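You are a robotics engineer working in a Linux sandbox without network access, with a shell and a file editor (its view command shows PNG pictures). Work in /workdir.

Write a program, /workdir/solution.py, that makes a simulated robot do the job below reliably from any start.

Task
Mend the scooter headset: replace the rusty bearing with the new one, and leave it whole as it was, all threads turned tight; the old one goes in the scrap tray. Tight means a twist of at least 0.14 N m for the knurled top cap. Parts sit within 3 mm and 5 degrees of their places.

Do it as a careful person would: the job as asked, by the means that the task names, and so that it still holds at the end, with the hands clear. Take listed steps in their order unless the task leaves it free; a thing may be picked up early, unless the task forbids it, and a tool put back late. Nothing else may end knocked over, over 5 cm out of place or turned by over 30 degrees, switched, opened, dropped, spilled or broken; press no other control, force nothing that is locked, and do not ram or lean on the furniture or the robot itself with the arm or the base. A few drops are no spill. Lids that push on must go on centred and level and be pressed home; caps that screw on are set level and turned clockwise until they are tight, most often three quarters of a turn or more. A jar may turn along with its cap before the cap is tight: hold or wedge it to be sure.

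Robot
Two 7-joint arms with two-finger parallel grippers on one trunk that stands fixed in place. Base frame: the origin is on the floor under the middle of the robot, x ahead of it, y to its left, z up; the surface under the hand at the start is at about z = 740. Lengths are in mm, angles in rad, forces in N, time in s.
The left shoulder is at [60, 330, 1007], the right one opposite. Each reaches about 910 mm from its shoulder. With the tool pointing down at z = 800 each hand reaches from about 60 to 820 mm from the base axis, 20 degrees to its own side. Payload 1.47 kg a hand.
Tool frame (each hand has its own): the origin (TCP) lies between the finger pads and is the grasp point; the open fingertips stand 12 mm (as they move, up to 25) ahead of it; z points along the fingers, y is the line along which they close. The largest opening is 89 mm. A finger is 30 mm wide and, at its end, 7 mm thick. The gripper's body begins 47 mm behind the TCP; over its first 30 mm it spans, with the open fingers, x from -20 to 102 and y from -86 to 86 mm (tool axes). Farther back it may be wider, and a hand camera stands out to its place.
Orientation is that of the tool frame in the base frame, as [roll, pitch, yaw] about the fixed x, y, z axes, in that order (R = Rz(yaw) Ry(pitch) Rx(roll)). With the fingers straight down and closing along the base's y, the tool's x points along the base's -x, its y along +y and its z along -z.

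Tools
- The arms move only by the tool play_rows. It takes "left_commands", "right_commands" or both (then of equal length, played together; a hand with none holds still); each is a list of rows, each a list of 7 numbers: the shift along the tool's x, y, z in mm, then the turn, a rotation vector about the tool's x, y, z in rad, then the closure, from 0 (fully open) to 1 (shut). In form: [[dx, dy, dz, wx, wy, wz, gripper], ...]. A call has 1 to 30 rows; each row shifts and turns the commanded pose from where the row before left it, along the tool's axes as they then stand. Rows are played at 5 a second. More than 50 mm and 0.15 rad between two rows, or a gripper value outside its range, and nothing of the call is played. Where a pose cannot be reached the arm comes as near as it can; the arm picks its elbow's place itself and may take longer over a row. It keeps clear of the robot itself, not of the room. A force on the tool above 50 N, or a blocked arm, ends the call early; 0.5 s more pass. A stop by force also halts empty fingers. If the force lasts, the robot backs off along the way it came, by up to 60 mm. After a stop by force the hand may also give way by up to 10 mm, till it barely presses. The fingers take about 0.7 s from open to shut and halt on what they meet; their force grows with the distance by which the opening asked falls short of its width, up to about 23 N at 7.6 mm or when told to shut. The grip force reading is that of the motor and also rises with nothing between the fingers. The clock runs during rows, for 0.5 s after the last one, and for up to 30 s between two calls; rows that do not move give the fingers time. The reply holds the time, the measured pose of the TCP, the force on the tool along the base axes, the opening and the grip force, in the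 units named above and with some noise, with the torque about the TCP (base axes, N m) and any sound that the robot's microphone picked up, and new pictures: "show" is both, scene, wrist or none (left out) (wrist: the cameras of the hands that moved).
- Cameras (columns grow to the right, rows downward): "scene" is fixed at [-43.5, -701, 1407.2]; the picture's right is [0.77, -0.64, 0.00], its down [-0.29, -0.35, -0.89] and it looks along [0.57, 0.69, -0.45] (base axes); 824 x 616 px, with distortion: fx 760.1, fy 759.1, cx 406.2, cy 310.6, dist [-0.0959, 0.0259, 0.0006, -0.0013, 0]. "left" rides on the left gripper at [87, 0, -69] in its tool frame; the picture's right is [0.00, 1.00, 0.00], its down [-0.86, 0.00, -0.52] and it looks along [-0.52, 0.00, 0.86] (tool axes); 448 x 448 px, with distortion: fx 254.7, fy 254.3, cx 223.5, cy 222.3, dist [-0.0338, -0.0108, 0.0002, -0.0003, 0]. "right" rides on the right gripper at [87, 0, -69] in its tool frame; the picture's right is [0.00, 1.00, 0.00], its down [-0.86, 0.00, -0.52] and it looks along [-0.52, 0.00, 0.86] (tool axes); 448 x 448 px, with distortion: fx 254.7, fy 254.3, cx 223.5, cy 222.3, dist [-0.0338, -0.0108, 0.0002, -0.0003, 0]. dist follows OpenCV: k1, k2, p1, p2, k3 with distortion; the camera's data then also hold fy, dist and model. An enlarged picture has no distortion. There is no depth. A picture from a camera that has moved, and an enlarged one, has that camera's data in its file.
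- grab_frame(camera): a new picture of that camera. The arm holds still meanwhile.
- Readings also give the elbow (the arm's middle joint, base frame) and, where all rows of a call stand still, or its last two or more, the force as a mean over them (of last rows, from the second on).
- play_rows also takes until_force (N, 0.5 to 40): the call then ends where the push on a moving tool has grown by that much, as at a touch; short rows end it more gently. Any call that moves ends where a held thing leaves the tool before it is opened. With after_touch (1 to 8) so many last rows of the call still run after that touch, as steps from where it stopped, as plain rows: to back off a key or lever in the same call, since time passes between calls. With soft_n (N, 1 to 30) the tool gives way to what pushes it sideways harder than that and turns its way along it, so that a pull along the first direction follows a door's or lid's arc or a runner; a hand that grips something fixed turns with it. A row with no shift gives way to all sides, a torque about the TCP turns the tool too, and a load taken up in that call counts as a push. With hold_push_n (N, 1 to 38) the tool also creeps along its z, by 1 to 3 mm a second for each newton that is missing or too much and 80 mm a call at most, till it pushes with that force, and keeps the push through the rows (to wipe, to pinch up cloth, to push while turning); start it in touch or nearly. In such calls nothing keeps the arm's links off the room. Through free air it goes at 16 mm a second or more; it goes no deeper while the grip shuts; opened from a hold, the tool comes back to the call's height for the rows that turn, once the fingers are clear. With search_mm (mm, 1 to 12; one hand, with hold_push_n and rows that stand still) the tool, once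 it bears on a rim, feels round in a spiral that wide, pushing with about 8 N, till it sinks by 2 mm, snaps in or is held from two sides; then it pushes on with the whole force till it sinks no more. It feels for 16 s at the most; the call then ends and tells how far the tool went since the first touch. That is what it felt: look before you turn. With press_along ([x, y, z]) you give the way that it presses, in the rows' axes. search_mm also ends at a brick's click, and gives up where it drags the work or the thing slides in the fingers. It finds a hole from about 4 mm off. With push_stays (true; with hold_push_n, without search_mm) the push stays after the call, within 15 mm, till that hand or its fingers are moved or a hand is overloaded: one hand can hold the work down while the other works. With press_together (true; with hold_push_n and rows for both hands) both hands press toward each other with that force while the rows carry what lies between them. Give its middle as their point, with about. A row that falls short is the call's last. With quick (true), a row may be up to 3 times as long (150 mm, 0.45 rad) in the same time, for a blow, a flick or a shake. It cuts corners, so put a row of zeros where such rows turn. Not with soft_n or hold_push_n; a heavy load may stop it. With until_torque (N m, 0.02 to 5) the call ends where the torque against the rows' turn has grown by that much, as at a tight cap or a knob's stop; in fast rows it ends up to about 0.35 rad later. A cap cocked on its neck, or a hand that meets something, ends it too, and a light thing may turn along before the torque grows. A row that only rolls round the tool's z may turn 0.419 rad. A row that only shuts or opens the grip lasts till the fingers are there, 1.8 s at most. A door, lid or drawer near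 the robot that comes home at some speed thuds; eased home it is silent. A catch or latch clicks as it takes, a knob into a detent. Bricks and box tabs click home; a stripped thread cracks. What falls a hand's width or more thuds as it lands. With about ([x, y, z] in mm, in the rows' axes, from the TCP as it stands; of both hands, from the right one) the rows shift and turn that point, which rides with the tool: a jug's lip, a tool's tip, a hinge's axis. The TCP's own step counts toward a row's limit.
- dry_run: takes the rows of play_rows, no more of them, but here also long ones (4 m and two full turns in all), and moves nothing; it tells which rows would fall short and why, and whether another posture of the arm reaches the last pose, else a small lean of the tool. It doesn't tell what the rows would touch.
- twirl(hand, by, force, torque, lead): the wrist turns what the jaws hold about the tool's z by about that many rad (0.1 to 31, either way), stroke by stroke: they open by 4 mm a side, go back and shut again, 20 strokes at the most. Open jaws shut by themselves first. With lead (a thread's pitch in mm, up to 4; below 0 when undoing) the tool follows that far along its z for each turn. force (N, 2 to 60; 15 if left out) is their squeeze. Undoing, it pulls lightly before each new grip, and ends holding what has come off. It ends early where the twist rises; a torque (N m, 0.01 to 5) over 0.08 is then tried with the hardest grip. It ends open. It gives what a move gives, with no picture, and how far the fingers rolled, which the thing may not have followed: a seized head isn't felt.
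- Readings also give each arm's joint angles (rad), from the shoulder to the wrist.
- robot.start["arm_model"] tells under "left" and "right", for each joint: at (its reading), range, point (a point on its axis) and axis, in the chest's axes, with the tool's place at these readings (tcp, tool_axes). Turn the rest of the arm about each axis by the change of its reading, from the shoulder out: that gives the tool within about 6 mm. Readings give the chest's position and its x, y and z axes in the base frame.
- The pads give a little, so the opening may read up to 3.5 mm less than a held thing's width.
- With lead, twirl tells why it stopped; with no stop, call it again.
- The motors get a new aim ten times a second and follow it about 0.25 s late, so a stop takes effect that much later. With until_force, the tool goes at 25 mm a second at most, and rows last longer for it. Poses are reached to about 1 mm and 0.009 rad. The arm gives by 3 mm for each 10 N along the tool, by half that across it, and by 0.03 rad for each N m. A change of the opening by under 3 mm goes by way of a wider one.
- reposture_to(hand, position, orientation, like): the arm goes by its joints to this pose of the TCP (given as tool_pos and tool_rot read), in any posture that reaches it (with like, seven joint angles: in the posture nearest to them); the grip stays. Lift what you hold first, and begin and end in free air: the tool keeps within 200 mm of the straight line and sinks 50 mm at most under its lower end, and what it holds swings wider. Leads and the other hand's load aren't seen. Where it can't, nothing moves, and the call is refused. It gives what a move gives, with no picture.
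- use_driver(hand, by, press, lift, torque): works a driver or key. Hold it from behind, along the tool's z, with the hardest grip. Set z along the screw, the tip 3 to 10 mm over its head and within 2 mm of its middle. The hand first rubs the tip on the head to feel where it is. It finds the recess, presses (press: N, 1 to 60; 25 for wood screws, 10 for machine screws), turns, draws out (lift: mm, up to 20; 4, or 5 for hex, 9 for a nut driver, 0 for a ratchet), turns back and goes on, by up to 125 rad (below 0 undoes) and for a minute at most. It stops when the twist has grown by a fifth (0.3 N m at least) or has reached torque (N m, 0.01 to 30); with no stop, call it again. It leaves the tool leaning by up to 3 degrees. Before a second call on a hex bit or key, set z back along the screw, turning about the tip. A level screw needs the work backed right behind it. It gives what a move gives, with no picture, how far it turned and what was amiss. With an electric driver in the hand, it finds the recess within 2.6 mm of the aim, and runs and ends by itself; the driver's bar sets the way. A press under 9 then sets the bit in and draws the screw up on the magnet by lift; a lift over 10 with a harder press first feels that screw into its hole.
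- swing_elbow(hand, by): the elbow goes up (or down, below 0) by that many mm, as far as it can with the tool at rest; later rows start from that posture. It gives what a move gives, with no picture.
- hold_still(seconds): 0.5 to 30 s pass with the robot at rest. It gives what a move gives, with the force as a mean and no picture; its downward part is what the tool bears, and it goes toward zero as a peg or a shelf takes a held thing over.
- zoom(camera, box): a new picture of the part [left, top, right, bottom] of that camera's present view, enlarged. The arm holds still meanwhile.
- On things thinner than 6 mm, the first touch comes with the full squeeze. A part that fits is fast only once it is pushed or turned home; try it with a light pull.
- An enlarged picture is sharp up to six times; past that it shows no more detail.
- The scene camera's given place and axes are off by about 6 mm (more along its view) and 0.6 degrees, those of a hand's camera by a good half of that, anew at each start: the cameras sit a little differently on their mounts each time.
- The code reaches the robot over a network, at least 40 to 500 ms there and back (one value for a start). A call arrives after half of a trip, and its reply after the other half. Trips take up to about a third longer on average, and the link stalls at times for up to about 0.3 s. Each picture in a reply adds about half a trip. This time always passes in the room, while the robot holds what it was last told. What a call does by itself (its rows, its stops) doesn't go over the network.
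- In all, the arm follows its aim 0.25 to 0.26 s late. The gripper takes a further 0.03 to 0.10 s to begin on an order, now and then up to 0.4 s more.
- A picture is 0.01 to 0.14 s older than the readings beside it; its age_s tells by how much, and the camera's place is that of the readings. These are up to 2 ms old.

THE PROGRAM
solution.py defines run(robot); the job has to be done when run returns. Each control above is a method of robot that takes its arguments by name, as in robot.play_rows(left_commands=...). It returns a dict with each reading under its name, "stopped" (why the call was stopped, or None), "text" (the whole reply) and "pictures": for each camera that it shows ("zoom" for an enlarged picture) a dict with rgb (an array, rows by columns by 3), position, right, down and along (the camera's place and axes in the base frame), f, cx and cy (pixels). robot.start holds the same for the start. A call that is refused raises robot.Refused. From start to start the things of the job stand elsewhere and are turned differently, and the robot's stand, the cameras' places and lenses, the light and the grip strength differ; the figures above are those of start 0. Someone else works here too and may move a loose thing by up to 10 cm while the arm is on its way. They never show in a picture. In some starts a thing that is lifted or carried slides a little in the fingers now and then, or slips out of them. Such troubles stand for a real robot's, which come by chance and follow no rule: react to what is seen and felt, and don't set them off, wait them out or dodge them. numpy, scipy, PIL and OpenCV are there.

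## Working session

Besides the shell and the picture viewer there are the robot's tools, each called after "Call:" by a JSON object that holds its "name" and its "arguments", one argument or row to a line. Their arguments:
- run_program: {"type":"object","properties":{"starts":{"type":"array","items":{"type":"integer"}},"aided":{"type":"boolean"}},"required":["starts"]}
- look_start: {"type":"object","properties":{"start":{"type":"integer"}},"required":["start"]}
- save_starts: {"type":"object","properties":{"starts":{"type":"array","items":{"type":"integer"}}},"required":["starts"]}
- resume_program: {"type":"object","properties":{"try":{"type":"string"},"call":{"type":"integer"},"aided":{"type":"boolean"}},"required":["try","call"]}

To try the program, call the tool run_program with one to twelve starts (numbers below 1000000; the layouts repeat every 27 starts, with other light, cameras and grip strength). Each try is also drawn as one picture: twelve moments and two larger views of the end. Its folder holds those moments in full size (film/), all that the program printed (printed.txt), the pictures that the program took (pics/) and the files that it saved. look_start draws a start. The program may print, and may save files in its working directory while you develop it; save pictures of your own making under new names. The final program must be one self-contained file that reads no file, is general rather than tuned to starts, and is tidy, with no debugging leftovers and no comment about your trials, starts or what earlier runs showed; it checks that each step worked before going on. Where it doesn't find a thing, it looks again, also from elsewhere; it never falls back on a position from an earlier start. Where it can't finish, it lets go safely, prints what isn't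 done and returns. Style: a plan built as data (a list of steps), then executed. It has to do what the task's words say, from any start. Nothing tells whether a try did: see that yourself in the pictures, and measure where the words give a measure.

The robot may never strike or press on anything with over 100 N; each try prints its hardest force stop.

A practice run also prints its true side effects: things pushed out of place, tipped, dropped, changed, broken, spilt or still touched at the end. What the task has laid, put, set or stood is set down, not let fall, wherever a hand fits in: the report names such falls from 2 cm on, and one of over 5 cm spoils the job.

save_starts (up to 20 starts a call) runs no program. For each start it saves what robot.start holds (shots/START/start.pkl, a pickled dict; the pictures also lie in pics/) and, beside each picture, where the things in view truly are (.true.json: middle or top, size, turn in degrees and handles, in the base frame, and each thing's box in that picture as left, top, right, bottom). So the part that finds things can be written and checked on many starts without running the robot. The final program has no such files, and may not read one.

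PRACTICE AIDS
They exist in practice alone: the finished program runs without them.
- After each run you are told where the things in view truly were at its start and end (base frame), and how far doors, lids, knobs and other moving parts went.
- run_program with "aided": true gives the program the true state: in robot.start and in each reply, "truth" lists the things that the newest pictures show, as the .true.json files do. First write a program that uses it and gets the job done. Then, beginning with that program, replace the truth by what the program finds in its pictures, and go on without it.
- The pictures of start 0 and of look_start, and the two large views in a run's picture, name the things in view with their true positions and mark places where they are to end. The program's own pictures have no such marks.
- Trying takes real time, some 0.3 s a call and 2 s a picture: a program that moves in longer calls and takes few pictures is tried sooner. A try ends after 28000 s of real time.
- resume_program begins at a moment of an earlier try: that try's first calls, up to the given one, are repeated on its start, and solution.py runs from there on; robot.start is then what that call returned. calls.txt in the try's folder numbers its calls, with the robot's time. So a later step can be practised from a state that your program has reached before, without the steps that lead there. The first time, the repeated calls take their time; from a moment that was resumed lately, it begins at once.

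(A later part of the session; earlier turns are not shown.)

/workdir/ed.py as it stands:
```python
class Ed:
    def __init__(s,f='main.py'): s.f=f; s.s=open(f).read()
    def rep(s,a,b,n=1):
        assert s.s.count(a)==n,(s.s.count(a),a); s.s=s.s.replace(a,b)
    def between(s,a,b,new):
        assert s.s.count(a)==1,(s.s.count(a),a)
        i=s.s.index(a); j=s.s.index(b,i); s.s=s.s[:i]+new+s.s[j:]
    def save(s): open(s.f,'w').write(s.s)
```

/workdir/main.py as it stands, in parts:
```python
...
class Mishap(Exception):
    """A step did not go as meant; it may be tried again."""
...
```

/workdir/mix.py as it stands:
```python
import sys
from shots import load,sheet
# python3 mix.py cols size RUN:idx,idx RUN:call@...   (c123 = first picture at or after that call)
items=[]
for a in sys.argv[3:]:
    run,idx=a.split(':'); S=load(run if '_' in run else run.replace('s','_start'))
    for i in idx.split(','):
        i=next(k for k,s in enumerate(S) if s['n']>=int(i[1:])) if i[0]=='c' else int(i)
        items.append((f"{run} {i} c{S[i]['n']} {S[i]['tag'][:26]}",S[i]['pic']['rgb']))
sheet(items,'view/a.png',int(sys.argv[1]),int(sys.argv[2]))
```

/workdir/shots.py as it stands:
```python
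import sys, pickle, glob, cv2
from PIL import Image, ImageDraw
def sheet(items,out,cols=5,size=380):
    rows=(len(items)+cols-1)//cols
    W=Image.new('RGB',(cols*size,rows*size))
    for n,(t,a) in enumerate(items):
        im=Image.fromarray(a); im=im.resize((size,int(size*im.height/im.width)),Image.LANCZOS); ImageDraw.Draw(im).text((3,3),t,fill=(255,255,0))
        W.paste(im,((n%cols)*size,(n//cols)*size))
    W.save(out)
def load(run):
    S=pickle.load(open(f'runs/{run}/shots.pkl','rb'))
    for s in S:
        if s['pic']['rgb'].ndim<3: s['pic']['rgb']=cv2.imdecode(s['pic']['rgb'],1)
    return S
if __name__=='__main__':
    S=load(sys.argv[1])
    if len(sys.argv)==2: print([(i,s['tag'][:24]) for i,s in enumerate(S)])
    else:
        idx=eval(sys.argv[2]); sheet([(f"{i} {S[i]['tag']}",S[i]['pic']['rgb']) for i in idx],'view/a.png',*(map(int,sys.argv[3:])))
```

```bash
cd /workdir && cat runs/034_start139/printed.txt | cut -c1-160 | head -30; grep -n -E "make_out|option None|!!!|tray_corners" runs/034_start139/log.txt | tail -42 | cut -c1-150; cat mock.py | head -120
```

```text
  DROP call 181 purple spacer
  DROP call 255 dust cover
    265 dust wall -12 tilt 36/37 miss 2
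  ! call 362 t756.6 locate:dust<_told:dust: the dust cover is not to be found
    truth [610.0, 86.0, 757.0]
  ! call 464 t972.3 locate:dust<_told:dust: the dust cover is not to be found
    truth [610.0, 86.0, 757.0]
  ! call 572 t1209.8 locate:dust<_told:dust: the dust cover is not to be found
    truth [610.0, 86.0, 757.0]
  ! call 660 t1423.7 locate:dust<_told:dust: the dust cover is not to be found
    truth [610.0, 86.0, 757.0]
  ! call 762 t1643.4 locate:dust<_told:dust: the dust cover is not to be found
    truth [610.0, 86.0, 757.0]
Stopped because the dust cover is not to be found. Not done: take off the dust cover; take off the centring ring; put the rusty bearing in the scrap tray; fit t
calls 767 pics 179 t 1650.4
960:      make_out None
965:      make_out None
970:      make_out None
975:      make_out None
980:      make_out dust cover [654.9, -121.5, 776.1] axis[-1.0, 0.2, 0.0] lugsFalse sure False
985:      make_out dust cover [637.1, -92.0, 776.1] axis[0.9, 0.5, 0.0] lugsFalse sure False
990:      make_out None
995:      make_out None
1000:      make_out dust cover [651.2, -316.6, 776.1] axis[-1.0, -0.0, 0.0] lugsFalse sure False
1005:      make_out None
1016:!!! the dust cover is not to be found
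1024:      make_out None
1039:      make_out dust cover [610.7, 85.6, 757.4] axis[0.0, 0.0, 1.0] lugsFalse sure True
1041:      option None cpu 0.2
1045:      option None cpu 0.1
1051:      make_out dust cover [610.6, 85.5, 757.4] axis[0.0, 0.0, 1.0] lugsFalse sure True
1066:      make_out dust cover [610.6, 85.4, 757.4] axis[0.0, 0.0, 1.0] lugsFalse sure True
1180:      make_out dust cover [610.5, 85.5, 757.4] axis[0.0, 0.0, 1.0] lugsFalse sure True
1185:      make_out None
1190:      make_out None
1195:      make_out None
1200:      make_out None
1205:      make_out None
1210:      make_out None
1221:!!! the dust cover is not to be found
1232:      make_out None
1247:      make_out dust cover [610.4, 85.5, 757.4] axis[0.0, 0.0, 1.0] lugsFalse sure True
1249:      option None cpu 0.3
1253:      option None cpu 0.1
1259:      make_out dust cover [610.4, 85.4, 757.4] axis[0.0, 0.0, 1.0] lugsFalse sure True
1274:      make_out dust cover [610.6, 85.4, 757.4] axis[0.0, 0.0, 1.0] lugsFalse sure True
1389:      make_out dust cover [610.7, 85.6, 757.4] axis[0.0, 0.0, 1.0] lugsFalse sure True
1394:      make_out None
1399:      make_out None
1404:      make_out None
1409:      make_out dust cover [653.5, -120.7, 776.1] axis[-1.0, 0.2, 0.0] lugsFalse sure False
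1414:      make_out dust cover [637.4, -87.7, 776.1] axis[0.6, 0.8, 0.0] lugsFalse sure False
1419:      make_out None
1424:      make_out None
1429:      make_out dust cover [651.9, -317.0, 776.1] axis[-1.0, -0.1, 0.0] lugsFalse sure False
1434:      make_out None
1445:!!! the dust cover is not to be found
import pickle, sys, time, glob, json, collections, random
from multiprocessing import Pool
import main as m
from main import *
START=pickle.load(open('shots/0/start.pkl','rb'))
class Fake:
    class Refused(Exception): pass
    def __init__(s):
        s.start=START; s.arm=Arm(START); s.q=np.array(START['right_joint angles']); s.w=89; s.width=0; s.short=0; s.dist=0; s.unw=0; s.qs=[]
    def go(s,p,R):
        for _ in range(30):
            P,X,A=s.arm.bent(s.q); e=np.append((p-P[-1])/300,Rotation.from_matrix(R@A.T).as_rotvec())
            if np.linalg.norm(e)<1e-3: return
            J=np.hstack([np.cross(X,P[-1]-P[:-1])/300,X]); d=J@np.linalg.solve(J.T@J+1e-5*np.eye(6),e)
            s.q=np.clip(s.q+d/max(1,np.abs(d).max()/0.2),s.arm.limits[:,0]-.03,s.arm.limits[:,1]+.03)
        s.short+=1
    def state(s):
        P,X,A=s.arm.bent(s.q); s.qs.append(s.q)
        return {'right_tool_pos':P[-1],'right_tool_rot':Rotation.from_matrix(A).as_euler('xyz'),'right_ft_force':[0,0,0],'right_wrist_torque':[0,0,0],'right_grip_width':s.w,'right_joint angles':s.q.copy(),'stopped':None}
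    def play_rows(s,right_commands,**k):
        P,X,R=s.arm.bent(s.q); p=P[-1]
        for r in right_commands:
            if np.any(r[:6]):
                p=p+R@np.array(r[:3]); R=R@Rotation.from_rotvec(r[3:6]).as_matrix(); s.go(p,R)
                if s.width: s.dist+=np.linalg.norm(r[:3])
            s.w=max(89*(1-r[6]),s.width)
        return s.state()
    def dry_run(s,**k): return {'text':''}
    def reposture_to(s,hand,position,orientation,like):
        s.unw+=1; s.q=np.array(like,float); P,X,A=s.arm.bent(s.q); R=Rotation.from_euler('xyz',orientation).as_matrix(); rv=Rotation.from_matrix(R@A.T).as_rotvec()
        for t in np.linspace(0,1,20): s.go(P[-1]+t*(np.array(position)-P[-1]),Rotation.from_rotvec(t*rv).as_matrix()@A)
        return s.state()
def settle(part,mid,A,ground):
    tilt=angle_between(A[:,2],UP); hz=lambda v: at_height(v,0)/np.linalg.norm(v[:2])
    if part is CLAMP:
        if tilt<45 or tilt>135: return Rest(at_height(mid,ground+20),UP*np.sign(90-tilt),hz(A[:,0]),tilt<45)
        ax=hz(A[:,2]); side=np.cross(UP,ax); sp=math.degrees(math.atan2(A[:,0]@side,-A[2,0]))
        sp=0 if abs(sp)<15 else 180 if abs(sp)>165 else math.copysign(70,sp)
        return Rest(at_height(mid,ground+(32 if sp==0 else 20)),ax,-UP*math.cos(math.radians(sp))+side*math.sin(math.radians(sp)))
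    if part is CAP:
        if tilt<15: return Rest(at_height(mid,ground+19),UP,None,True)
        if tilt<80: return Rest(at_height(mid,ground+17.7),UP*math.cos(.7156)+hz(A[:,2])*math.sin(.7156))
    if tilt<78: return Rest(at_height(mid,ground+part.body/2),UP,None,True)
    if tilt>102: return Rest(at_height(mid,ground+part.body/2),UP if part.underside is None else -UP,None,part.underside is None)
    return Rest(at_height(mid,ground+part.hold.width/2),hz(A[:,2]))
def axes_of(r):
    x=r.lugs if r.lugs is not None else np.cross(r.axis,[.6,.8,0.01]); x=x/np.linalg.norm(x); return np.array([x,np.cross(r.axis,x),r.axis]).T
Hand.look_at=lambda *a: True
class J(Job):
    def locate(s,part,failed=()):
        s.ease_arm(); s.hand.set_opening(OPEN); r=s.truth[part]
        if failed: raise Mishap("out of reach")
        if not s.inspect(at_height(r.middle,s.bench.ground(r.middle)+part.height),100,(40,100,180,270)): raise Mishap('no view')
        s.bench.lying[part]=r; return r
    def close_on(s,part,place,slack=0):
        h=s.hand; h.move(place,step=10); s.robot.width=place.hold.width; h.grasp(part,place.hold,slack)
        r=s.truth[part]; s.rel=(h.axes.T@(r.middle-h.position),h.axes.T@axes_of(r)); s.log.append(('grip',round(place.heading),place.hold.lean,round(place.hold.width))); return True
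    def lay_down(s,lean,heading,distance=0,used=()):
        part=s.hand.load; so=s.hand.set_opening
        def opening(o):
            h=s.hand; s.robot.width=0; mid=h.position+h.axes@s.rel[0]
            s.truth[part]=settle(part,mid,h.axes@s.rel[1],s.bench.ground(mid)); s.log.append(('lay',round(h.heading),round(h.place(RING).hold.lean),np.round(s.bench.local(mid)[:2]).tolist())); so(o)
        s.hand.set_opening=opening
        try: Job.lay_down(s,lean,heading,distance,used)
        finally: s.hand.set_opening=so
TRAYS=[(571,66,556,276,90),(521,-34,506,176,90),(521,-34,348,-30,-131),(571,-34,550,112,159),(621,-34,623,102,173),(621,-34,579,125,-141),(571,66,419,48,38),(521,66,481,244,-14),(471,16,456,226,90),(471,-34,310,-40,20),(471,66,456,276,90),(621,16,606,226,90)]
def setup(seed):
    rnd=random.Random(seed); X,Y,tx,ty,ta=rnd.choice(TRAYS); f=Fake(); j=J(f); j.truth={}; j.log=[]
    b=j.bench=Bench(np.array([X,Y,1057.])); b.stand=np.array([X-160,Y+150,762.])
    b.tray=np.array([[tx,ty,777.]+unit(ta)*a*65+unit(ta+90)*c*50 for a,c in((1,1),(1,-1),(-1,-1),(-1,1))])
    j.hand.unwind(Place(RING,np.array(LOOKOUTS[0],float),90)); j.hand.move(Place(RING,b.top+80*UP,90))
    return rnd,f,j,b
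def aside(j,part):
    b=j.bench; h=j.hand; j.ease_arm(); j.travel(Place(RING,b.top+50*unit(b.rear)+30*UP,90)); h.open_for(part.hold)
    hd=j.cap_heading(60) if part is CAP else 90
    j.travel(Place(part.hold,b.top+35*UP,hd)); j.truth[part]=Rest(b.top+(35+part.grip-part.body/2)*UP,UP,unit(-90) if part is CLAMP else None)
    j.close_on(part,Place(part.hold,b.top+35*UP,hd)); b.stack.remove(part); j.carry_down(90); j.lay_down(part.hold.lean,90,40*len(b.stack)+30); j.locate(part)
def case(seed):
    t=time.process_time(); rnd,f,j,b=setup(seed); order=[CAP,CLAMP,PURPLE,GOLD,COVER,BLUE]; part=rnd.choice([CAP,CAP,CLAMP,CLAMP,COVER,BLUE,GOLD]); r=None
    try:
        for p in order[:order.index(part)]: aside(j,p)
        b.stack.remove(part); j.log=[]; f.dist=0; f.unw=0
        while True:
            mid=b.spot(rnd.gauss(130,70),rnd.gauss(30,130))
            if b.room_at(mid)>part.hold.width/2+(6 if part is CLAMP else 0) and b.local(mid)[0]<235 and b.local(mid)[0]>-120: break
        r=j.truth[part]=settle(part,mid,Rotation.random(random_state=seed).as_matrix(),b.ground(mid))
        for n in range(3):
            try:
                if j.hand.load: j.carry_down(90); j.lay_down(j.hand.hold.lean,90)
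                j.pick_up(part); j.travel(Place(part.hold,at_height(b.top,b.carry_height(part)),j.cap_heading(60) if part is CAP else 90)); res='ok'; break
            except Mishap as e:
                j.log.append(str(e)[-12:])
                if n==2: raise
    except Mishap as e: res=str(e)
    return seed,part.name,res,b.top[:2].tolist(),r and np.round(b.local(r.middle)[:2]).tolist(),r and round(angle_between(r.axis,UP)),r and round(b.room_at(r.middle,part)),f.short,round(f.dist),f.unw,round(time.process_time()-t),j.log
if __name__=='__main__':
    seeds=eval(sys.argv[1])
    with Pool() as p: R=p.map(case,seeds,1)
    print(collections.Counter((r[1],r[2]) for r in R))
    ok=[r for r in R if r[2]=='ok']
    print('grips',collections.Counter(sum(x[0]=='grip' for x in r[-1]) for r in ok),'dist',np.percentile([r[8] for r in ok],[50,90,100]),'cpu',np.percentile([r[10] for r in R],[50,90,100]),'short',sum(r[7]>0 for r in R))
    for r in R:
        if r[2]!='ok' or r[7] or len(r[-1])>9 or len(seeds)<9: print(*r[:-1],str(r[-1][:7]).replace(' ',''))
```

```bash
cd /workdir && python3 mix.py 3 400 034s142:47,48,49 034s139:c560,c600,c640
```

```text
(no output)
```

View /workdir/view/a.png

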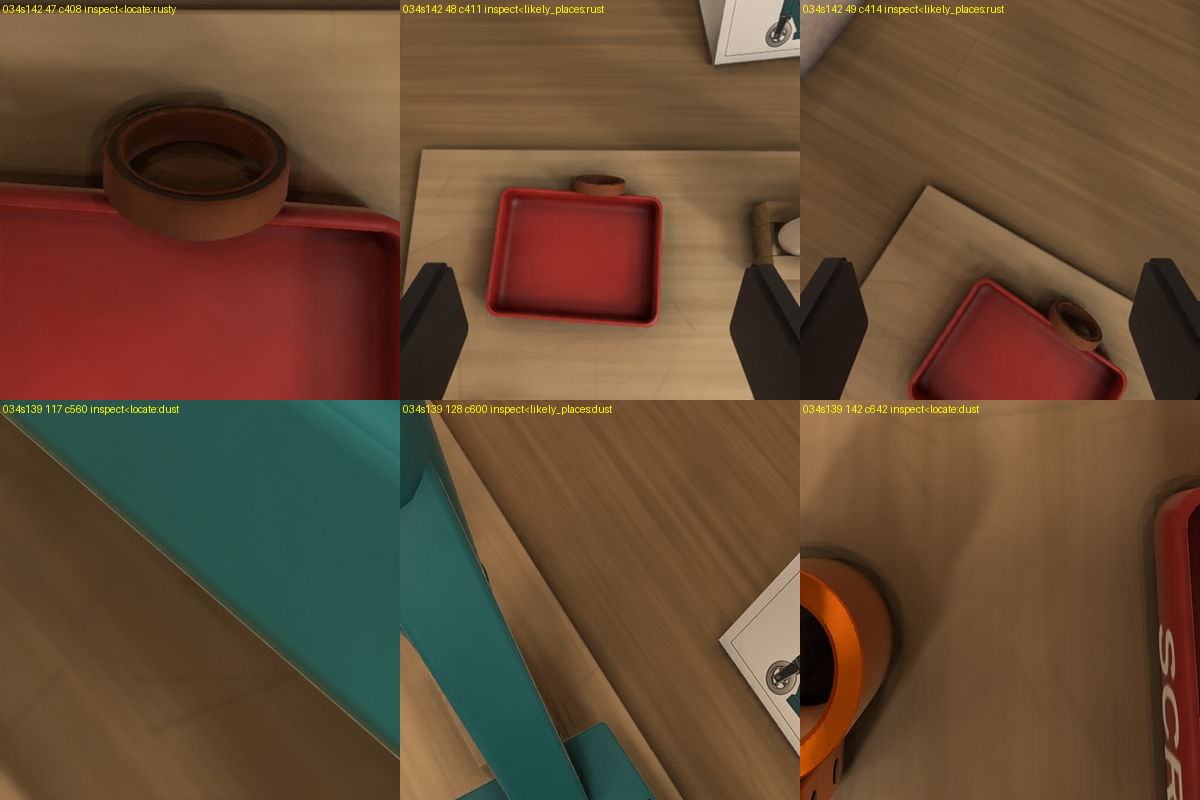

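```bash
cd /workdir && time OMP_NUM_THREADS=1 python3 mock.py "list(range(200,320))" | cut -c1-260; cat scen_tray.py; cat inject.py | head -60
```

```text
Counter({('top cap', 'ok'): 36, ('bar clamp', 'ok'): 34, ('centring ring', 'ok'): 15, ('gold spacer', 'ok'): 15, ('dust cover', 'ok'): 15, ('centring ring', 'out of reach'): 2, ('dust cover', 'out of reach'): 1, ('bar clamp', 'out of reach'): 1, ('top cap', 'o
grips Counter({2: 48, 3: 35, 1: 24, 4: 7, 7: 1}) dist [ 866.  1845.8 4121. ] cpu [2. 4. 6.] short 2
202 centring ring out of reach [571.0, 66.0] [-10.0, 81.0] 90 23 0 0 3 3 ['outofreach','outofreach','outofreach']
228 centring ring out of reach [621.0, 16.0] [-28.0, 92.0] 180 37 0 0 3 5 ['outofreach','outofreach','outofreach']
253 dust cover out of reach [471.0, 16.0] [27.0, 206.0] 0 62 0 0 4 6 ['outofreach','outofreach','outofreach']
269 top cap ok [571.0, 66.0] [217.0, -113.0] 41 50 2 687 1 1 [('grip',36,60,38),('lay',71,19,[150.0,-2.0]),('grip',90,20,38)]
285 bar clamp ok [471.0, -34.0] [59.0, 142.0] 90 51 29 4121 5 5 [('grip',-15,60,40),('lay',-50,60,[150.0,220.0]),'tofitsaim',('grip',130,20,40),('lay',-25,20,[115.0,120.0]),('grip',155,0,40),('lay',-25,0,[150.0,380.0])]
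300 bar clamp out of reach [471.0, -34.0] [56.0, 229.0] 90 63 0 0 4 3 ['outofreach','outofreach','outofreach']
304 top cap out of reach [521.0, -34.0] [7.0, 143.0] 180 50 0 0 3 2 ['outofreach','outofreach','outofreach']

# ---- practice only: let rings fall into the tray, to exercise taking them out again
import random
NAMES = {CAP: 'knurled top cap', CLAMP: 'orange bar clamp', PURPLE: 'purple headset spacer', GOLD: 'gold headset spacer', COVER: 'black dust cover', BLUE: 'blue centring ring', OLD: 'rusty bearing', NEW: 'new bearing'}
DONE = set(); RND = []
_take = Job.take
def _take_and_drop(job, part):
    _take(job, part)
    hand, bench = job.hand, job.bench
    if not RND:
        RND.append(random.Random(repr(job.robot.start['right_joint angles']) + 'c')); RND.append({OLD, *RND[0].sample([PURPLE, GOLD, COVER, BLUE], 3)})
    if part in DONE or part not in RND[1]: return
    DONE.add(part); rnd = RND[0]; mid = bench.tray.mean(0)
    for _ in range(20):
        k = rnd.randrange(4); wall = bench.tray[k] + rnd.uniform(0.15, 0.85) * (bench.tray[k - 1] - bench.tray[k])
        aim = at_height(wall + rnd.choice([-12, 6, 10, 14, 16]) * unit(bearing_of(mid - wall)), bench.board + rnd.uniform(36, 50))
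        if job.go_to_best(Option(abs(h - 90), Place(part.hold, aim, h)) for h in range(-60, 200, 30)): break
    hand.set_opening(hand.opening + 18); hand.lost = part
    msg = f'  DROP call {job.robot.n} {part.name}'; LOG.append(msg); print(msg)
    trouble = Mishap.__new__(Mishap); trouble.args = ('dropped',); raise trouble
Job.take = _take_and_drop
_locate = Job.locate
def _told(self, part, *a):
    TRUTH.pop(NAMES[part], None); n = self.robot.n
    try: rest = _locate(self, part, *a)
    except Mishap:
        print('    truth', TRUTH.get(NAMES[part], {}).get('centre')); raise
    t = TRUTH.get(NAMES[part]); b = self.bench
    wall = cv2.pointPolygonTest(b.tray[:, :2].astype(np.float32), tuple(rest.middle[:2]), True)
    msg = f"    locate {n}-{self.robot.n} {part.name} wall {wall:.0f} tilt {angle_between(rest.axis, UP):.0f}/{t and t['tilt']} sure {rest.sure}; miss {t and r1(rest.middle - t['centre'])}"
    LOG.append(msg)
    if not rest.sure or not t or apart(rest.middle, t['centre']) > 7: print(f"    {self.robot.n} {part.name[:4]} wall {wall:.0f} tilt {angle_between(rest.axis, UP):.0f}/{t and t['tilt']} miss {t and round(apart(rest.middle, t['centre']))}")
    return rest
Job.locate = _told
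def engage(job):
    if CAP not in job.bench.stack: job.bring(CAP, job.cap_heading(0))
    job.leave_headset(CAP.hold)
PLAN[-3:-1] = [Step('cap', engage)]

# ---- practice only: let go of the load now and then, to exercise the recovery
import random
NAMES = {CAP: 'knurled top cap', CLAMP: 'orange bar clamp', PURPLE: 'purple headset spacer', GOLD: 'gold headset spacer', COVER: 'black dust cover', BLUE: 'blue centring ring', OLD: 'rusty bearing', NEW: 'new bearing'}
RATE = {CAP: 2.0, CLAMP: 2.0}
PER_MM, MOST = 1 / 2800, 4
INJ = dict(rnd=None, n=0, last=None)
_getattr = Spy.__getattr__
def _inject(s, name):
    call = _getattr(s, name)
    if name != 'play_rows': return call
    def play(**kw):
        job = JOB[0]; hand = job.hand; rows = kw['right_commands']
        if INJ['rnd'] is None: INJ['rnd'] = random.Random(repr(s.start['right_joint angles']) + 'a')
        rnd = INJ['rnd']; part = hand.load
        if part and part not in job.bench.stack and INJ['n'] < MOST and INJ['last'] is not part and 'until_force' not in kw:
            for k, row in enumerate(rows):
                if rnd.random() < np.linalg.norm(row[:3]) * PER_MM * RATE.get(part, 1) and len(rows) < 29:
                    rows = [list(r) for r in rows] + hand.still(2)
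                    for r in rows[k:k + 2]: r[6] = max(0.0, 1 - (hand.opening + 16) / OPEN)
                    kw['right_commands'] = rows; INJ['n'] += 1; INJ['last'] = part
                    at = hand.point(hand.hold) + hand.axes @ np.sum([r[:3] for r in rows[:k + 1]], 0)
                    msg = f'  INJECT call {s.n + 1} {part.name} at {r1(job.bench.local(at))}'; LOG.append(msg); print(msg)
                    break
        return call(**kw)
    return play
Spy.__getattr__ = _inject
_locate = Job.locate
def _told(self, part, *a):
    TRUTH.pop(NAMES[part], None); n = self.robot.n
    try: rest = _locate(self, part, *a)
    except Mishap:
        print('    truth', TRUTH.get(NAMES[part], {}).get('centre')); raise
    t = TRUTH.get(NAMES[part])
    msg = f"    locate {n}-{self.robot.n} {part.name} {r1(self.bench.local(rest.middle))} tilt {angle_between(rest.axis, UP):.0f} sure {rest.sure}; miss {t and r1(rest.middle - t['centre'])} { t and {k: v for k, v in t.items() if k not in ('name', 'centre', 'box', 'yaw')} }"
    LOG.append(msg)
    if not rest.sure or not t or apart(rest.middle, t['centre']) > 7: print(msg[:170].replace(', ', ','))
    return rest
Job.locate = _told
def engage(job):
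    if CAP not in job.bench.stack: job.bring(CAP, job.cap_heading(0))
    job.leave_headset(CAP.hold)
PLAN[-3:-1] = [Step('cap', engage)]
real	2m31.126s
user	4m56.831s
sys	0m0.158s
```

```bash
cd /workdir && python3 - <<'E'
from ed import Ed
e=Ed()
e.rep("""        raise Mishap(f'the {part.name} is not to be found')
""","""        raise Mishap(f'the {part.name} is not to be found' + (' within reach' if shunned else ''))
""")
e.rep('''    """Tries the step until it works; tells the last trouble if it never does."""
''','''    """Tries the step until it works, reporting each mishap; tells the last one if it never does."""
''')
e.rep("""            after_mishap, last = True, trouble
""","""            print(f'Mishap in the step "{step.words}": {trouble}.')
            after_mishap, last = True, trouble
""")
e.save()
E
python3 - <<'E'
import ast,re,collections
src=open('/workdir/main.py').read(); t=ast.parse(src)
names=collections.Counter(re.findall(r'[A-Za-z_][A-Za-z_0-9]*',src))
defs=[]
for n in ast.walk(t):
    if isinstance(n,(ast.FunctionDef,ast.ClassDef)): defs.append(n.name)
    if isinstance(n,(ast.Import,ast.ImportFrom)): defs+= [a.asname or a.name for a in n.names]
for n in t.body:
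    if isinstance(n,ast.Assign):
        for x in n.targets:
            defs+=[y.id for y in ast.walk(x) if isinstance(y,ast.Name)]
print('unused globals',[d for d in defs if names[d]<2])
for f in ast.walk(t):
    if isinstance(f,ast.FunctionDef):
        st={x.id for x in ast.walk(f) if isinstance(x,ast.Name) and isinstance(x.ctx,ast.Store)}|{a.arg for a in f.args.args}
        ld={x.id for x in ast.walk(f) if isinstance(x,ast.Name) and isinstance(x.ctx,ast.Load)}
        u=st-ld-{'_','self'}
        if u: print(f.name,u)
attrs=collections.Counter(x.attr for x in ast.walk(t) if isinstance(x,ast.Attribute) and isinstance(x.ctx,ast.Load))
print('unread attrs',{x.attr for x in ast.walk(t) if isinstance(x,ast.Attribute) and isinstance(x.ctx,ast.Store) and not attrs[x.attr]})
print('long',sum(len(l)>120 for l in src.split('\n')),'open(' in src, re.findall(r'(?i)truth|debug|pickle|start \d|trial',src))
E
cp main.py main_v7d.py; cp main.py solution.py
```

```text
unused globals []
unread attrs set()
long 0 False []
```

Call:
{"name": "run_program", "arguments": {
  "starts": [347,348,349,350,351,352,353,354,355,356,357,358]
}}

```text
start 347: the program ran to its end; ended at 1072 s after 608 calls; force stops 0; side effects: none; picture: runs/037_start347/film.png
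truly, at the start (base frame, mm): new bearing middle [461.0, 116.0, 766.0], turned -90.0 degrees; black dust cover middle [621.0, -34.0, 993.0], turned -90.0 degrees; gold headset spacer middle [621.0, -34.0, 1004.0], turned -90.0 degrees; purple headset spacer middle [621.0, -34.0, 1013.0], turned -90.0 degrees; orange bar clamp middle [621.0, -39.0, 1038.0], turned -90.0 degrees; knurled top cap middle [621.0, -34.0, 1059.0], turned -90.0 degrees; rusty bearing middle [621.0, -34.0, 981.0], turned -90.0 degrees; scrap tray top [606.0, 176.0, 756.0], turned 90.0 degrees
truly, at the end (base frame, mm): new bearing middle [620.0, -34.0, 981.0], turned -90.0 degrees; black dust cover middle [620.0, -33.0, 993.0], turned -88.0 degrees; gold headset spacer middle [620.0, -34.0, 1004.0], turned -90.0 degrees; purple headset spacer middle [620.0, -34.0, 1013.0], turned -90.0 degrees; orange bar clamp middle [620.0, -39.0, 1038.0], turned -90.0 degrees; knurled top cap middle [620.0, -34.0, 1059.0], turned 18.0 degrees; rusty bearing middle [606.0, 177.0, 760.0], turned -169.0 degrees; scrap tray top [606.0, 176.0, 756.0], turned 90.0 degrees; teal scooter middle [620.0, -244.0, 906.0], turned -90.0 degrees
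Mishap in the step "take off the gold spacer": the gold spacer slipped in the fingers.
The headset is mended.

start 348: the program ran to its end; ended at 975 s after 575 calls; force stops 0; side effects: none; picture: runs/037_start348/film.png
truly, at the start (base frame, mm): new bearing middle [411.0, 166.0, 766.0], turned -90.0 degrees; black dust cover middle [571.0, 16.0, 993.0], turned -90.0 degrees; gold headset spacer middle [571.0, 16.0, 1004.0], turned -90.0 degrees; purple headset spacer middle [571.0, 16.0, 1013.0], turned -90.0 degrees; orange bar clamp middle [571.0, 11.0, 1038.0], turned -90.0 degrees; knurled top cap middle [571.0, 16.0, 1059.0], turned -90.0 degrees; rusty bearing middle [571.0, 16.0, 981.0], turned -90.0 degrees; scrap tray top [418.0, -31.0, 756.0], turned 89.0 degrees; teal scooter middle [571.0, -194.0, 906.0], turned -90.0 degrees
truly, at the end (base frame, mm): new bearing middle [572.0, 17.0, 981.0], turned -89.0 degrees; black dust cover middle [572.0, 17.0, 993.0], turned -89.0 degrees; gold headset spacer middle [572.0, 17.0, 1003.0], turned -86.0 degrees; purple headset spacer middle [572.0, 17.0, 1013.0], turned -91.0 degrees; orange bar clamp middle [572.0, 11.0, 1038.0], turned -91.0 degrees; knurled top cap middle [571.0, 17.0, 1059.0], turned 19.0 degrees; rusty bearing middle [418.0, -30.0, 760.0], turned -91.0 degrees; scrap tray top [418.0, -30.0, 756.0], turned 89.0 degrees; teal scooter middle [571.0, -193.0, 906.0], turned -90.0 degrees
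The headset is mended.

start 349: the program ran to its end; ended at 1092 s after 583 calls; force stops 0; side effects: none; picture: runs/037_start349/film.png
truly, at the start (base frame, mm): new bearing middle [311.0, 166.0, 766.0], turned -90.0 degrees; black dust cover middle [471.0, 16.0, 993.0], turned -90.0 degrees; gold headset spacer middle [471.0, 16.0, 1004.0], turned -90.0 degrees; purple headset spacer middle [471.0, 16.0, 1013.0], turned -90.0 degrees; orange bar clamp middle [471.0, 11.0, 1038.0], turned -90.0 degrees; knurled top cap middle [471.0, 16.0, 1059.0], turned -90.0 degrees; rusty bearing middle [471.0, 16.0, 981.0], turned -90.0 degrees; scrap tray top [300.0, 58.0, 756.0], turned -171.0 degrees
truly, at the end (base frame, mm): new bearing middle [471.0, 16.0, 981.0], turned -99.0 degrees; black dust cover middle [470.0, 16.0, 993.0], turned -73.0 degrees; gold headset spacer middle [471.0, 16.0, 1004.0], turned -87.0 degrees; purple headset spacer middle [471.0, 16.0, 1013.0], turned -87.0 degrees; orange bar clamp middle [471.0, 10.0, 1038.0], turned -89.0 degrees; knurled top cap middle [470.0, 16.0, 1059.0], turned 19.0 degrees; rusty bearing middle [301.0, 58.0, 760.0], turned -92.0 degrees; scrap tray top [300.0, 58.0, 756.0], turned -171.0 degrees; teal scooter middle [471.0, -194.0, 906.0], turned -90.0 degrees
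The headset is mended.

start 350: the program ran to its end; ended at 1028 s after 610 calls; force stops 0; side effects: none; picture: runs/037_start350/film.png
truly, at the start (base frame, mm): new bearing middle [361.0, 166.0, 766.0], turned -90.0 degrees; black dust cover middle [521.0, 16.0, 993.0], turned -90.0 degrees; gold headset spacer middle [521.0, 16.0, 1004.0], turned -90.0 degrees; purple headset spacer middle [521.0, 16.0, 1013.0], turned -90.0 degrees; orange bar clamp middle [521.0, 11.0, 1038.0], turned -90.0 degrees; knurled top cap middle [521.0, 16.0, 1059.0], turned -90.0 degrees; rusty bearing middle [521.0, 16.0, 981.0], turned -90.0 degrees; scrap tray top [479.0, 178.0, 756.0], turned 163.0 degrees; teal scooter middle [521.0, -194.0, 906.0], turned -90.0 degrees
truly, at the end (base frame, mm): new bearing middle [521.0, 16.0, 981.0], turned -90.0 degrees; black dust cover middle [520.0, 16.0, 993.0], turned -90.0 degrees; gold headset spacer middle [520.0, 16.0, 1003.0], turned -90.0 degrees; purple headset spacer middle [520.0, 16.0, 1013.0], turned -90.0 degrees; orange bar clamp middle [521.0, 10.0, 1038.0], turned -90.0 degrees; knurled top cap middle [521.0, 16.0, 1059.0], turned 5.0 degrees; rusty bearing middle [479.0, 178.0, 760.0], turned -160.0 degrees; scrap tray top [479.0, 177.0, 756.0], turned 163.0 degrees; teal scooter middle [521.0, -194.0, 906.0], turned -90.0 degrees
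The headset is mended.

start 351: the program ran to its end; ended at 1313 s after 682 calls; force stops 1, the hardest at 50 N; side effects: none; picture: runs/037_start351/film.png
truly, at the start (base frame, mm): new bearing middle [311.0, 166.0, 766.0], turned -90.0 degrees; black dust cover middle [471.0, 16.0, 993.0], turned -90.0 degrees; gold headset spacer middle [471.0, 16.0, 1004.0], turned -90.0 degrees; purple headset spacer middle [471.0, 16.0, 1013.0], turned -90.0 degrees; orange bar clamp middle [471.0, 11.0, 1038.0], turned -90.0 degrees; knurled top cap middle [471.0, 16.0, 1059.0], turned -90.0 degrees; rusty bearing middle [471.0, 16.0, 981.0], turned -90.0 degrees; scrap tray top [450.0, 174.0, 756.0], turned -149.0 degrees
truly, at the end (base frame, mm): new bearing middle [472.0, 15.0, 981.0], turned -99.0 degrees; black dust cover middle [472.0, 15.0, 993.0], turned -96.0 degrees; gold headset spacer middle [472.0, 15.0, 1004.0], turned -89.0 degrees; purple headset spacer middle [472.0, 15.0, 1013.0], turned -89.0 degrees; orange bar clamp middle [472.0, 10.0, 1038.0], turned -89.0 degrees; knurled top cap middle [472.0, 15.0, 1059.0], turned 12.0 degrees; rusty bearing middle [451.0, 174.0, 760.0], turned 162.0 degrees; scrap tray top [450.0, 173.0, 756.0], turned -149.0 degrees; teal scooter middle [471.0, -195.0, 906.0], turned -90.0 degrees
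Mishap in the step "put the rusty bearing in the scrap tray": the rusty bearing slipped in the fingers.
Mishap in the step "put the rusty bearing in the scrap tray": the rusty bearing slipped in the fingers.
Mishap in the step "fit the bar clamp": the arm was stopped (stopped in row 2 (right hand): the force on the tool passed its limit at 50 N (the readings are from after the stop); the commanded pose is now the measured one).
Mishap in the step "fit the bar clamp": the bar clamp slipped in the fingers.
The headset is mended.

start 352: the program ran to its end; ended at 1069 s after 567 calls; force stops 0; side effects: none; picture: runs/037_start352/film.png
truly, at the start (base frame, mm): new bearing middle [361.0, 116.0, 766.0], turned -90.0 degrees; black dust cover middle [521.0, -34.0, 993.0], turned -90.0 degrees; gold headset spacer middle [521.0, -34.0, 1004.0], turned -90.0 degrees; purple headset spacer middle [521.0, -34.0, 1013.0], turned -90.0 degrees; orange bar clamp middle [521.0, -39.0, 1038.0], turned -90.0 degrees; knurled top cap middle [521.0, -34.0, 1059.0], turned -90.0 degrees; rusty bearing middle [521.0, -34.0, 981.0], turned -90.0 degrees; scrap tray top [478.0, 123.0, 756.0], turned -154.0 degrees
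truly, at the end (base frame, mm): new bearing middle [521.0, -33.0, 981.0], turned -90.0 degrees; black dust cover middle [521.0, -34.0, 993.0], turned -88.0 degrees; gold headset spacer middle [521.0, -34.0, 1003.0], turned -88.0 degrees; purple headset spacer middle [521.0, -33.0, 1013.0], turned -87.0 degrees; orange bar clamp middle [521.0, -39.0, 1038.0], turned -89.0 degrees; knurled top cap middle [520.0, -33.0, 1059.0], turned 31.0 degrees; rusty bearing middle [477.0, 124.0, 760.0], turned 169.0 degrees; scrap tray top [478.0, 123.0, 756.0], turned -154.0 degrees; teal scooter middle [521.0, -244.0, 906.0], turned -90.0 degrees
Mishap in the step "fit the new bearing": the new bearing slipped in the fingers.
The headset is mended.

start 353: the program ran to its end; ended at 1121 s after 623 calls; force stops 0; side effects: none; picture: runs/037_start353/film.png
truly, at the start (base frame, mm): new bearing middle [311.0, 166.0, 766.0], turned -90.0 degrees; black dust cover middle [471.0, 16.0, 993.0], turned -90.0 degrees; gold headset spacer middle [471.0, 16.0, 1004.0], turned -90.0 degrees; purple headset spacer middle [471.0, 16.0, 1013.0], turned -90.0 degrees; orange bar clamp middle [471.0, 11.0, 1038.0], turned -90.0 degrees; knurled top cap middle [471.0, 16.0, 1059.0], turned -90.0 degrees; rusty bearing middle [471.0, 16.0, 981.0], turned -90.0 degrees; scrap tray top [467.0, 161.0, 756.0], turned 3.0 degrees; teal scooter middle [471.0, -194.0, 906.0], turned -90.0 degrees
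truly, at the end (base frame, mm): new bearing middle [472.0, 17.0, 981.0], turned -100.0 degrees; black dust cover middle [472.0, 17.0, 993.0], turned -99.0 degrees; gold headset spacer middle [472.0, 17.0, 1003.0], turned -89.0 degrees; purple headset spacer middle [472.0, 17.0, 1013.0], turned -89.0 degrees; orange bar clamp middle [472.0, 11.0, 1038.0], turned -89.0 degrees; knurled top cap middle [472.0, 17.0, 1059.0], turned 25.0 degrees; rusty bearing middle [467.0, 163.0, 760.0], turned -172.0 degrees; scrap tray top [467.0, 161.0, 756.0], turned 3.0 degrees; teal scooter middle [472.0, -193.0, 906.0], turned -90.0 degrees
The headset is mended.

start 354: the program ran to its end; ended at 1324 s after 636 calls; force stops 0; side effects: none; picture: runs/037_start354/film.png
truly, at the start (base frame, mm): new bearing middle [461.0, 116.0, 766.0], turned -90.0 degrees; black dust cover middle [621.0, -34.0, 993.0], turned -90.0 degrees; gold headset spacer middle [621.0, -34.0, 1004.0], turned -90.0 degrees; purple headset spacer middle [621.0, -34.0, 1013.0], turned -90.0 degrees; orange bar clamp middle [621.0, -39.0, 1038.0], turned -90.0 degrees; knurled top cap middle [621.0, -33.0, 1059.0], turned -90.0 degrees; rusty bearing middle [621.0, -34.0, 981.0], turned -90.0 degrees; scrap tray top [606.0, 176.0, 756.0], turned 90.0 degrees
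truly, at the end (base frame, mm): new bearing middle [622.0, -34.0, 981.0], turned -90.0 degrees; black dust cover middle [621.0, -34.0, 993.0], turned -89.0 degrees; gold headset spacer middle [621.0, -34.0, 1003.0], turned -89.0 degrees; purple headset spacer middle [621.0, -34.0, 1013.0], turned -89.0 degrees; orange bar clamp middle [622.0, -39.0, 1038.0], turned -89.0 degrees; knurled top cap middle [622.0, -34.0, 1059.0], turned 87.0 degrees; rusty bearing middle [604.0, 177.0, 760.0], turned -170.0 degrees; scrap tray top [606.0, 176.0, 756.0], turned 90.0 degrees; teal scooter middle [621.0, -244.0, 906.0], turned -90.0 degrees
Mishap in the step "unscrew the top cap and put it aside": the top cap slipped in the fingers.
The headset is mended.

start 355: the program ran to its end; ended at 1203 s after 629 calls; force stops 0; side effects: none; picture: runs/037_start355/film.png
truly, at the start (base frame, mm): new bearing middle [461.0, 116.0, 766.0], turned -90.0 degrees; black dust cover middle [621.0, -34.0, 993.0], turned -90.0 degrees; gold headset spacer middle [621.0, -34.0, 1004.0], turned -90.0 degrees; purple headset spacer middle [621.0, -34.0, 1013.0], turned -90.0 degrees; orange bar clamp middle [621.0, -39.0, 1038.0], turned -90.0 degrees; knurled top cap middle [621.0, -33.0, 1059.0], turned -90.0 degrees; rusty bearing middle [621.0, -34.0, 981.0], turned -90.0 degrees; scrap tray top [606.0, 176.0, 756.0], turned 90.0 degrees; teal scooter middle [621.0, -243.0, 906.0], turned -90.0 degrees
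truly, at the end (base frame, mm): new bearing middle [622.0, -33.0, 981.0], turned -90.0 degrees; black dust cover middle [622.0, -33.0, 993.0], turned -91.0 degrees; gold headset spacer middle [621.0, -34.0, 1004.0], turned -90.0 degrees; purple headset spacer middle [622.0, -34.0, 1013.0], turned -91.0 degrees; orange bar clamp middle [621.0, -39.0, 1038.0], turned -91.0 degrees; knurled top cap middle [622.0, -34.0, 1059.0], turned 28.0 degrees; rusty bearing middle [605.0, 177.0, 760.0], turned -171.0 degrees; scrap tray top [606.0, 176.0, 756.0], turned 90.0 degrees; teal scooter middle [621.0, -244.0, 906.0], turned -90.0 degrees
Mishap in the step "take off the gold spacer": the gold spacer slipped in the fingers.
Mishap in the step "take off the dust cover": the dust cover slipped in the fingers.
Mishap in the step "fit the bar clamp": the bar clamp slipped in the fingers.
The headset is mended.

start 356: the program ran to its end; ended at 1047 s after 617 calls; force stops 0; side effects: none; picture: runs/037_start356/film.png
truly, at the start (base frame, mm): new bearing middle [311.0, 166.0, 766.0], turned -90.0 degrees; black dust cover middle [471.0, 16.0, 993.0], turned -90.0 degrees; gold headset spacer middle [471.0, 16.0, 1004.0], turned -90.0 degrees; purple headset spacer middle [471.0, 16.0, 1013.0], turned -90.0 degrees; orange bar clamp middle [471.0, 11.0, 1038.0], turned -90.0 degrees; knurled top cap middle [471.0, 16.0, 1059.0], turned -90.0 degrees; rusty bearing middle [471.0, 16.0, 981.0], turned -90.0 degrees; scrap tray top [439.0, 169.0, 756.0], turned 10.0 degrees; teal scooter middle [471.0, -194.0, 906.0], turned -90.0 degrees
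truly, at the end (base frame, mm): new bearing middle [471.0, 16.0, 981.0], turned -99.0 degrees; black dust cover middle [470.0, 16.0, 993.0], turned -98.0 degrees; gold headset spacer middle [471.0, 15.0, 1003.0], turned -89.0 degrees; purple headset spacer middle [471.0, 16.0, 1013.0], turned -88.0 degrees; orange bar clamp middle [471.0, 10.0, 1038.0], turned -88.0 degrees; knurled top cap middle [471.0, 16.0, 1059.0], turned 19.0 degrees; rusty bearing middle [441.0, 170.0, 760.0], turned -161.0 degrees; scrap tray top [439.0, 168.0, 756.0], turned 10.0 degrees; teal scooter middle [471.0, -194.0, 906.0], turned -90.0 degrees
The headset is mended.

start 357: the program ran to its end; ended at 1042 s after 605 calls; force stops 0; side effects: none; picture: runs/037_start357/film.png
truly, at the start (base frame, mm): new bearing middle [461.0, 116.0, 766.0], turned -90.0 degrees; black dust cover middle [621.0, -34.0, 993.0], turned -90.0 degrees; gold headset spacer middle [621.0, -34.0, 1004.0], turned -90.0 degrees; purple headset spacer middle [621.0, -34.0, 1013.0], turned -90.0 degrees; orange bar clamp middle [621.0, -39.0, 1038.0], turned -90.0 degrees; knurled top cap middle [621.0, -34.0, 1059.0], turned -90.0 degrees; rusty bearing middle [621.0, -34.0, 981.0], turned -90.0 degrees; scrap tray top [603.0, 105.0, 756.0], turned -168.0 degrees
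truly, at the end (base frame, mm): new bearing middle [622.0, -33.0, 981.0], turned -96.0 degrees; black dust cover middle [622.0, -33.0, 993.0], turned -95.0 degrees; gold headset spacer middle [622.0, -33.0, 1003.0], turned -89.0 degrees; purple headset spacer middle [622.0, -33.0, 1013.0], turned -89.0 degrees; orange bar clamp middle [623.0, -39.0, 1038.0], turned -89.0 degrees; knurled top cap middle [622.0, -33.0, 1059.0], turned 10.0 degrees; rusty bearing middle [604.0, 106.0, 760.0], turned -171.0 degrees; scrap tray top [603.0, 106.0, 756.0], turned -168.0 degrees; teal scooter middle [622.0, -243.0, 906.0], turned -90.0 degrees
The headset is mended.

start 358: the program ran to its end; ended at 1364 s after 689 calls; force stops 0; side effects: none; picture: runs/037_start358/film.png
truly, at the start (base frame, mm): new bearing middle [461.0, 116.0, 766.0], turned -90.0 degrees; black dust cover middle [621.0, -34.0, 993.0], turned -90.0 degrees; gold headset spacer middle [621.0, -34.0, 1004.0], turned -90.0 degrees; purple headset spacer middle [621.0, -34.0, 1013.0], turned -90.0 degrees; orange bar clamp middle [621.0, -39.0, 1038.0], turned -90.0 degrees; knurled top cap middle [621.0, -34.0, 1059.0], turned -90.0 degrees; rusty bearing middle [621.0, -34.0, 981.0], turned -90.0 degrees; scrap tray top [606.0, 176.0, 756.0], turned 90.0 degrees
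truly, at the end (base frame, mm): new bearing middle [622.0, -34.0, 981.0], turned -95.0 degrees; black dust cover middle [622.0, -34.0, 993.0], turned -93.0 degrees; gold headset spacer middle [622.0, -34.0, 1003.0], turned -90.0 degrees; purple headset spacer middle [622.0, -34.0, 1013.0], turned -90.0 degrees; orange bar clamp middle [622.0, -39.0, 1038.0], turned -91.0 degrees; knurled top cap middle [622.0, -34.0, 1059.0], turned 20.0 degrees; rusty bearing middle [607.0, 177.0, 760.0], turned -171.0 degrees; scrap tray top [606.0, 176.0, 756.0], turned 90.0 degrees; teal scooter middle [621.0, -244.0, 906.0], turned -90.0 degrees
Mishap in the step "screw the top cap on tight": the top cap is not to be found.
The headset is mended.
```

```bash
cd /workdir; awk '$1>=470 && $1<=600' runs/037_start351/calls.txt | tr '\n' ';' | sed 's/play_rows/p/g'; echo; ls runs/037_start351/pics/*.png | sed 's/.*\///' | tr '\n' ' '; ls runs/037_start351/film
```

```text
470 882.0 s p;471 885.2 s p;472 888.1 s p;473 890.1 s p;474 892.1 s p;475 892.4 s dry_run;476 894.4 s p;477 894.7 s zoom;478 896.6 s p;479 897.0 s dry_run;480 901.2 s p;481 901.6 s zoom;482 902.1 s dry_run;483 904.7 s p;484 905.0 s zoom;485 905.6 s dry_run;486 907.8 s p;487 908.0 s zoom;488 909.1 s dry_run;489 917.6 s p;490 918.7 s p;491 919.9 s p;492 921.3 s p;493 922.8 s p;494 925.4 s p;495 925.6 s dry_run;496 932.5 s p;497 934.7 s reposture_to;498 935.9 s p;499 937.2 s p;500 937.6 s dry_run;501 941.8 s p;502 942.1 s zoom;503 943.2 s dry_run;504 949.8 s p;505 951.4 s p;506 954.0 s p;507 955.4 s p;508 956.8 s p;509 958.2 s p;510 959.9 s p;511 962.7 s p;512 963.5 s dry_run;513 965.9 s p;514 967.3 s p;515 969.2 s p;516 971.8 s p;517 972.1 s dry_run;518 977.7 s p;519 978.0 s zoom;520 980.0 s p;521 980.4 s dry_run;522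 984.0 s p;523 984.3 s zoom;524 984.8 s dry_run;525 987.4 s p;526 987.6 s zoom;527 988.2 s dry_run;528 990.2 s p;529 990.4 s zoom;530 991.5 s dry_run;531 997.5 s p;532 999.1 s p;533 1001.7 s p;534 1003.4 s p;535 1006.2 s p;536 1007.2 s dry_run;537 1010.0 s p;538 1013.2 s p;539 1014.4 s p;540 1016.0 s p;541 1018.0 s p;542 1018.3 s dry_run;543 1023.8 s p;544 1024.9 s reposture_to;545 1026.1 s p;546 1027.7 s p;547 1028.0 s dry_run;548 1031.6 s p;549 1031.9 s zoom;550 1032.9 s dry_run;551 1034.7 s p;552 1036.3 s p;553 1038.9 s p;554 1040.3 s p;555 1041.8 s p;556 1043.2 s p;557 1045.0 s p;558 1047.8 s p;559 1048.1 s zoom;560 1048.7 s dry_run;561 1050.4 s p;562 1050.7 s dry_run;563 1054.5 s p;564 1055.9 s p;565 1056.2 s zoom;566 1057.9 s p;567 1061.1 s p;568 1063.7 s p;569 1065.3 s p;570 1067.0 s p;571 1067.3 s dry_run;572 1069.3 s p;573 1069.6 s zoom;574 1070.0 s dry_run;575 1072.1 s p;576 1072.3 s zoom;577 1074.1 s p;578 1074.5 s dry_run;579 1079.2 s p;580 1079.5 s zoom;581 1080.3 s dry_run;582 1082.8 s p;583 1084.6 s p;584 1087.1 s p;585 1088.9 s p;586 1091.7 s p;587 1092.0 s zoom;588 1092.6 s dry_run;589 1095.6 s p;590 1095.9 s dry_run;591 1099.7 s p;592 1101.1 s p;593 1101.4 s zoom;594 1103.1 s p;595 1104.5 s p;596 1106.0 s p;597 1107.4 s p;598 1109.8 s p;599 1111.0 s p;600 1115.6 s p;
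000_left.png 000_right.png 000_scene.png 006_right.png 008_right.png 010_zoom.png 015_zoom.png 018_zoom.png 020_zoom.png 023_zoom.png 025_zoom.png 029_zoom.png 033_right.png 036_zoom.png 040_zoom.png 156_zoom.png 165_zoom.png 167_zoom.png 169_zoom.png 171_zoom.png 173_zoom.png 177_zoom.png 181_zoom.png 199_zoom.png 204_zoom.png 224_zoom.png 228_zoom.png 252_zoom.png 261_zoom.png 282_zoom.png 286_zoom.png 306_zoom.png 310_zoom.png 323_zoom.png 327_zoom.png 343_zoom.png 347_zoom.png 350_zoom.png 353_zoom.png 363_zoom.png 366_right.png 367_zoom.png 373_right.png 374_zoom.png 383_zoom.png 391_zoom.png 397_zoom.png 410_zoom.png 414_zoom.png 425_zoom.png 431_zoom.png 442_zoom.png 447_zoom.png 454_zoom.png 460_zoom.png 465_zoom.png 474_zoom.png 478_zoom.png 485_zoom.png 491_zoom.png 500_zoom.png 504_zoom.png 514_zoom.png 520_zoom.png 530_zoom.png 534_zoom.png 537_zoom.png 540_zoom.png 556_zoom.png 573_zoom.png 577_zoom.png 581_zoom.png 584_zoom.png 604_zoom.png 615_zoom.png 621_zoom.png 629_zoom.png 632_zoom.png 636_zoom.png 643_zoom.png 650_zoom.png 738_zoom.png 739_zoom.png 00_0s.png
01_37s.png
02_94s.png
03_141s.png
04_200s.png
05_319s.png
06_443s.png
07_684s.png
08_801s.png
09_937s.png
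10_1154s.png
11_1313s.png
```

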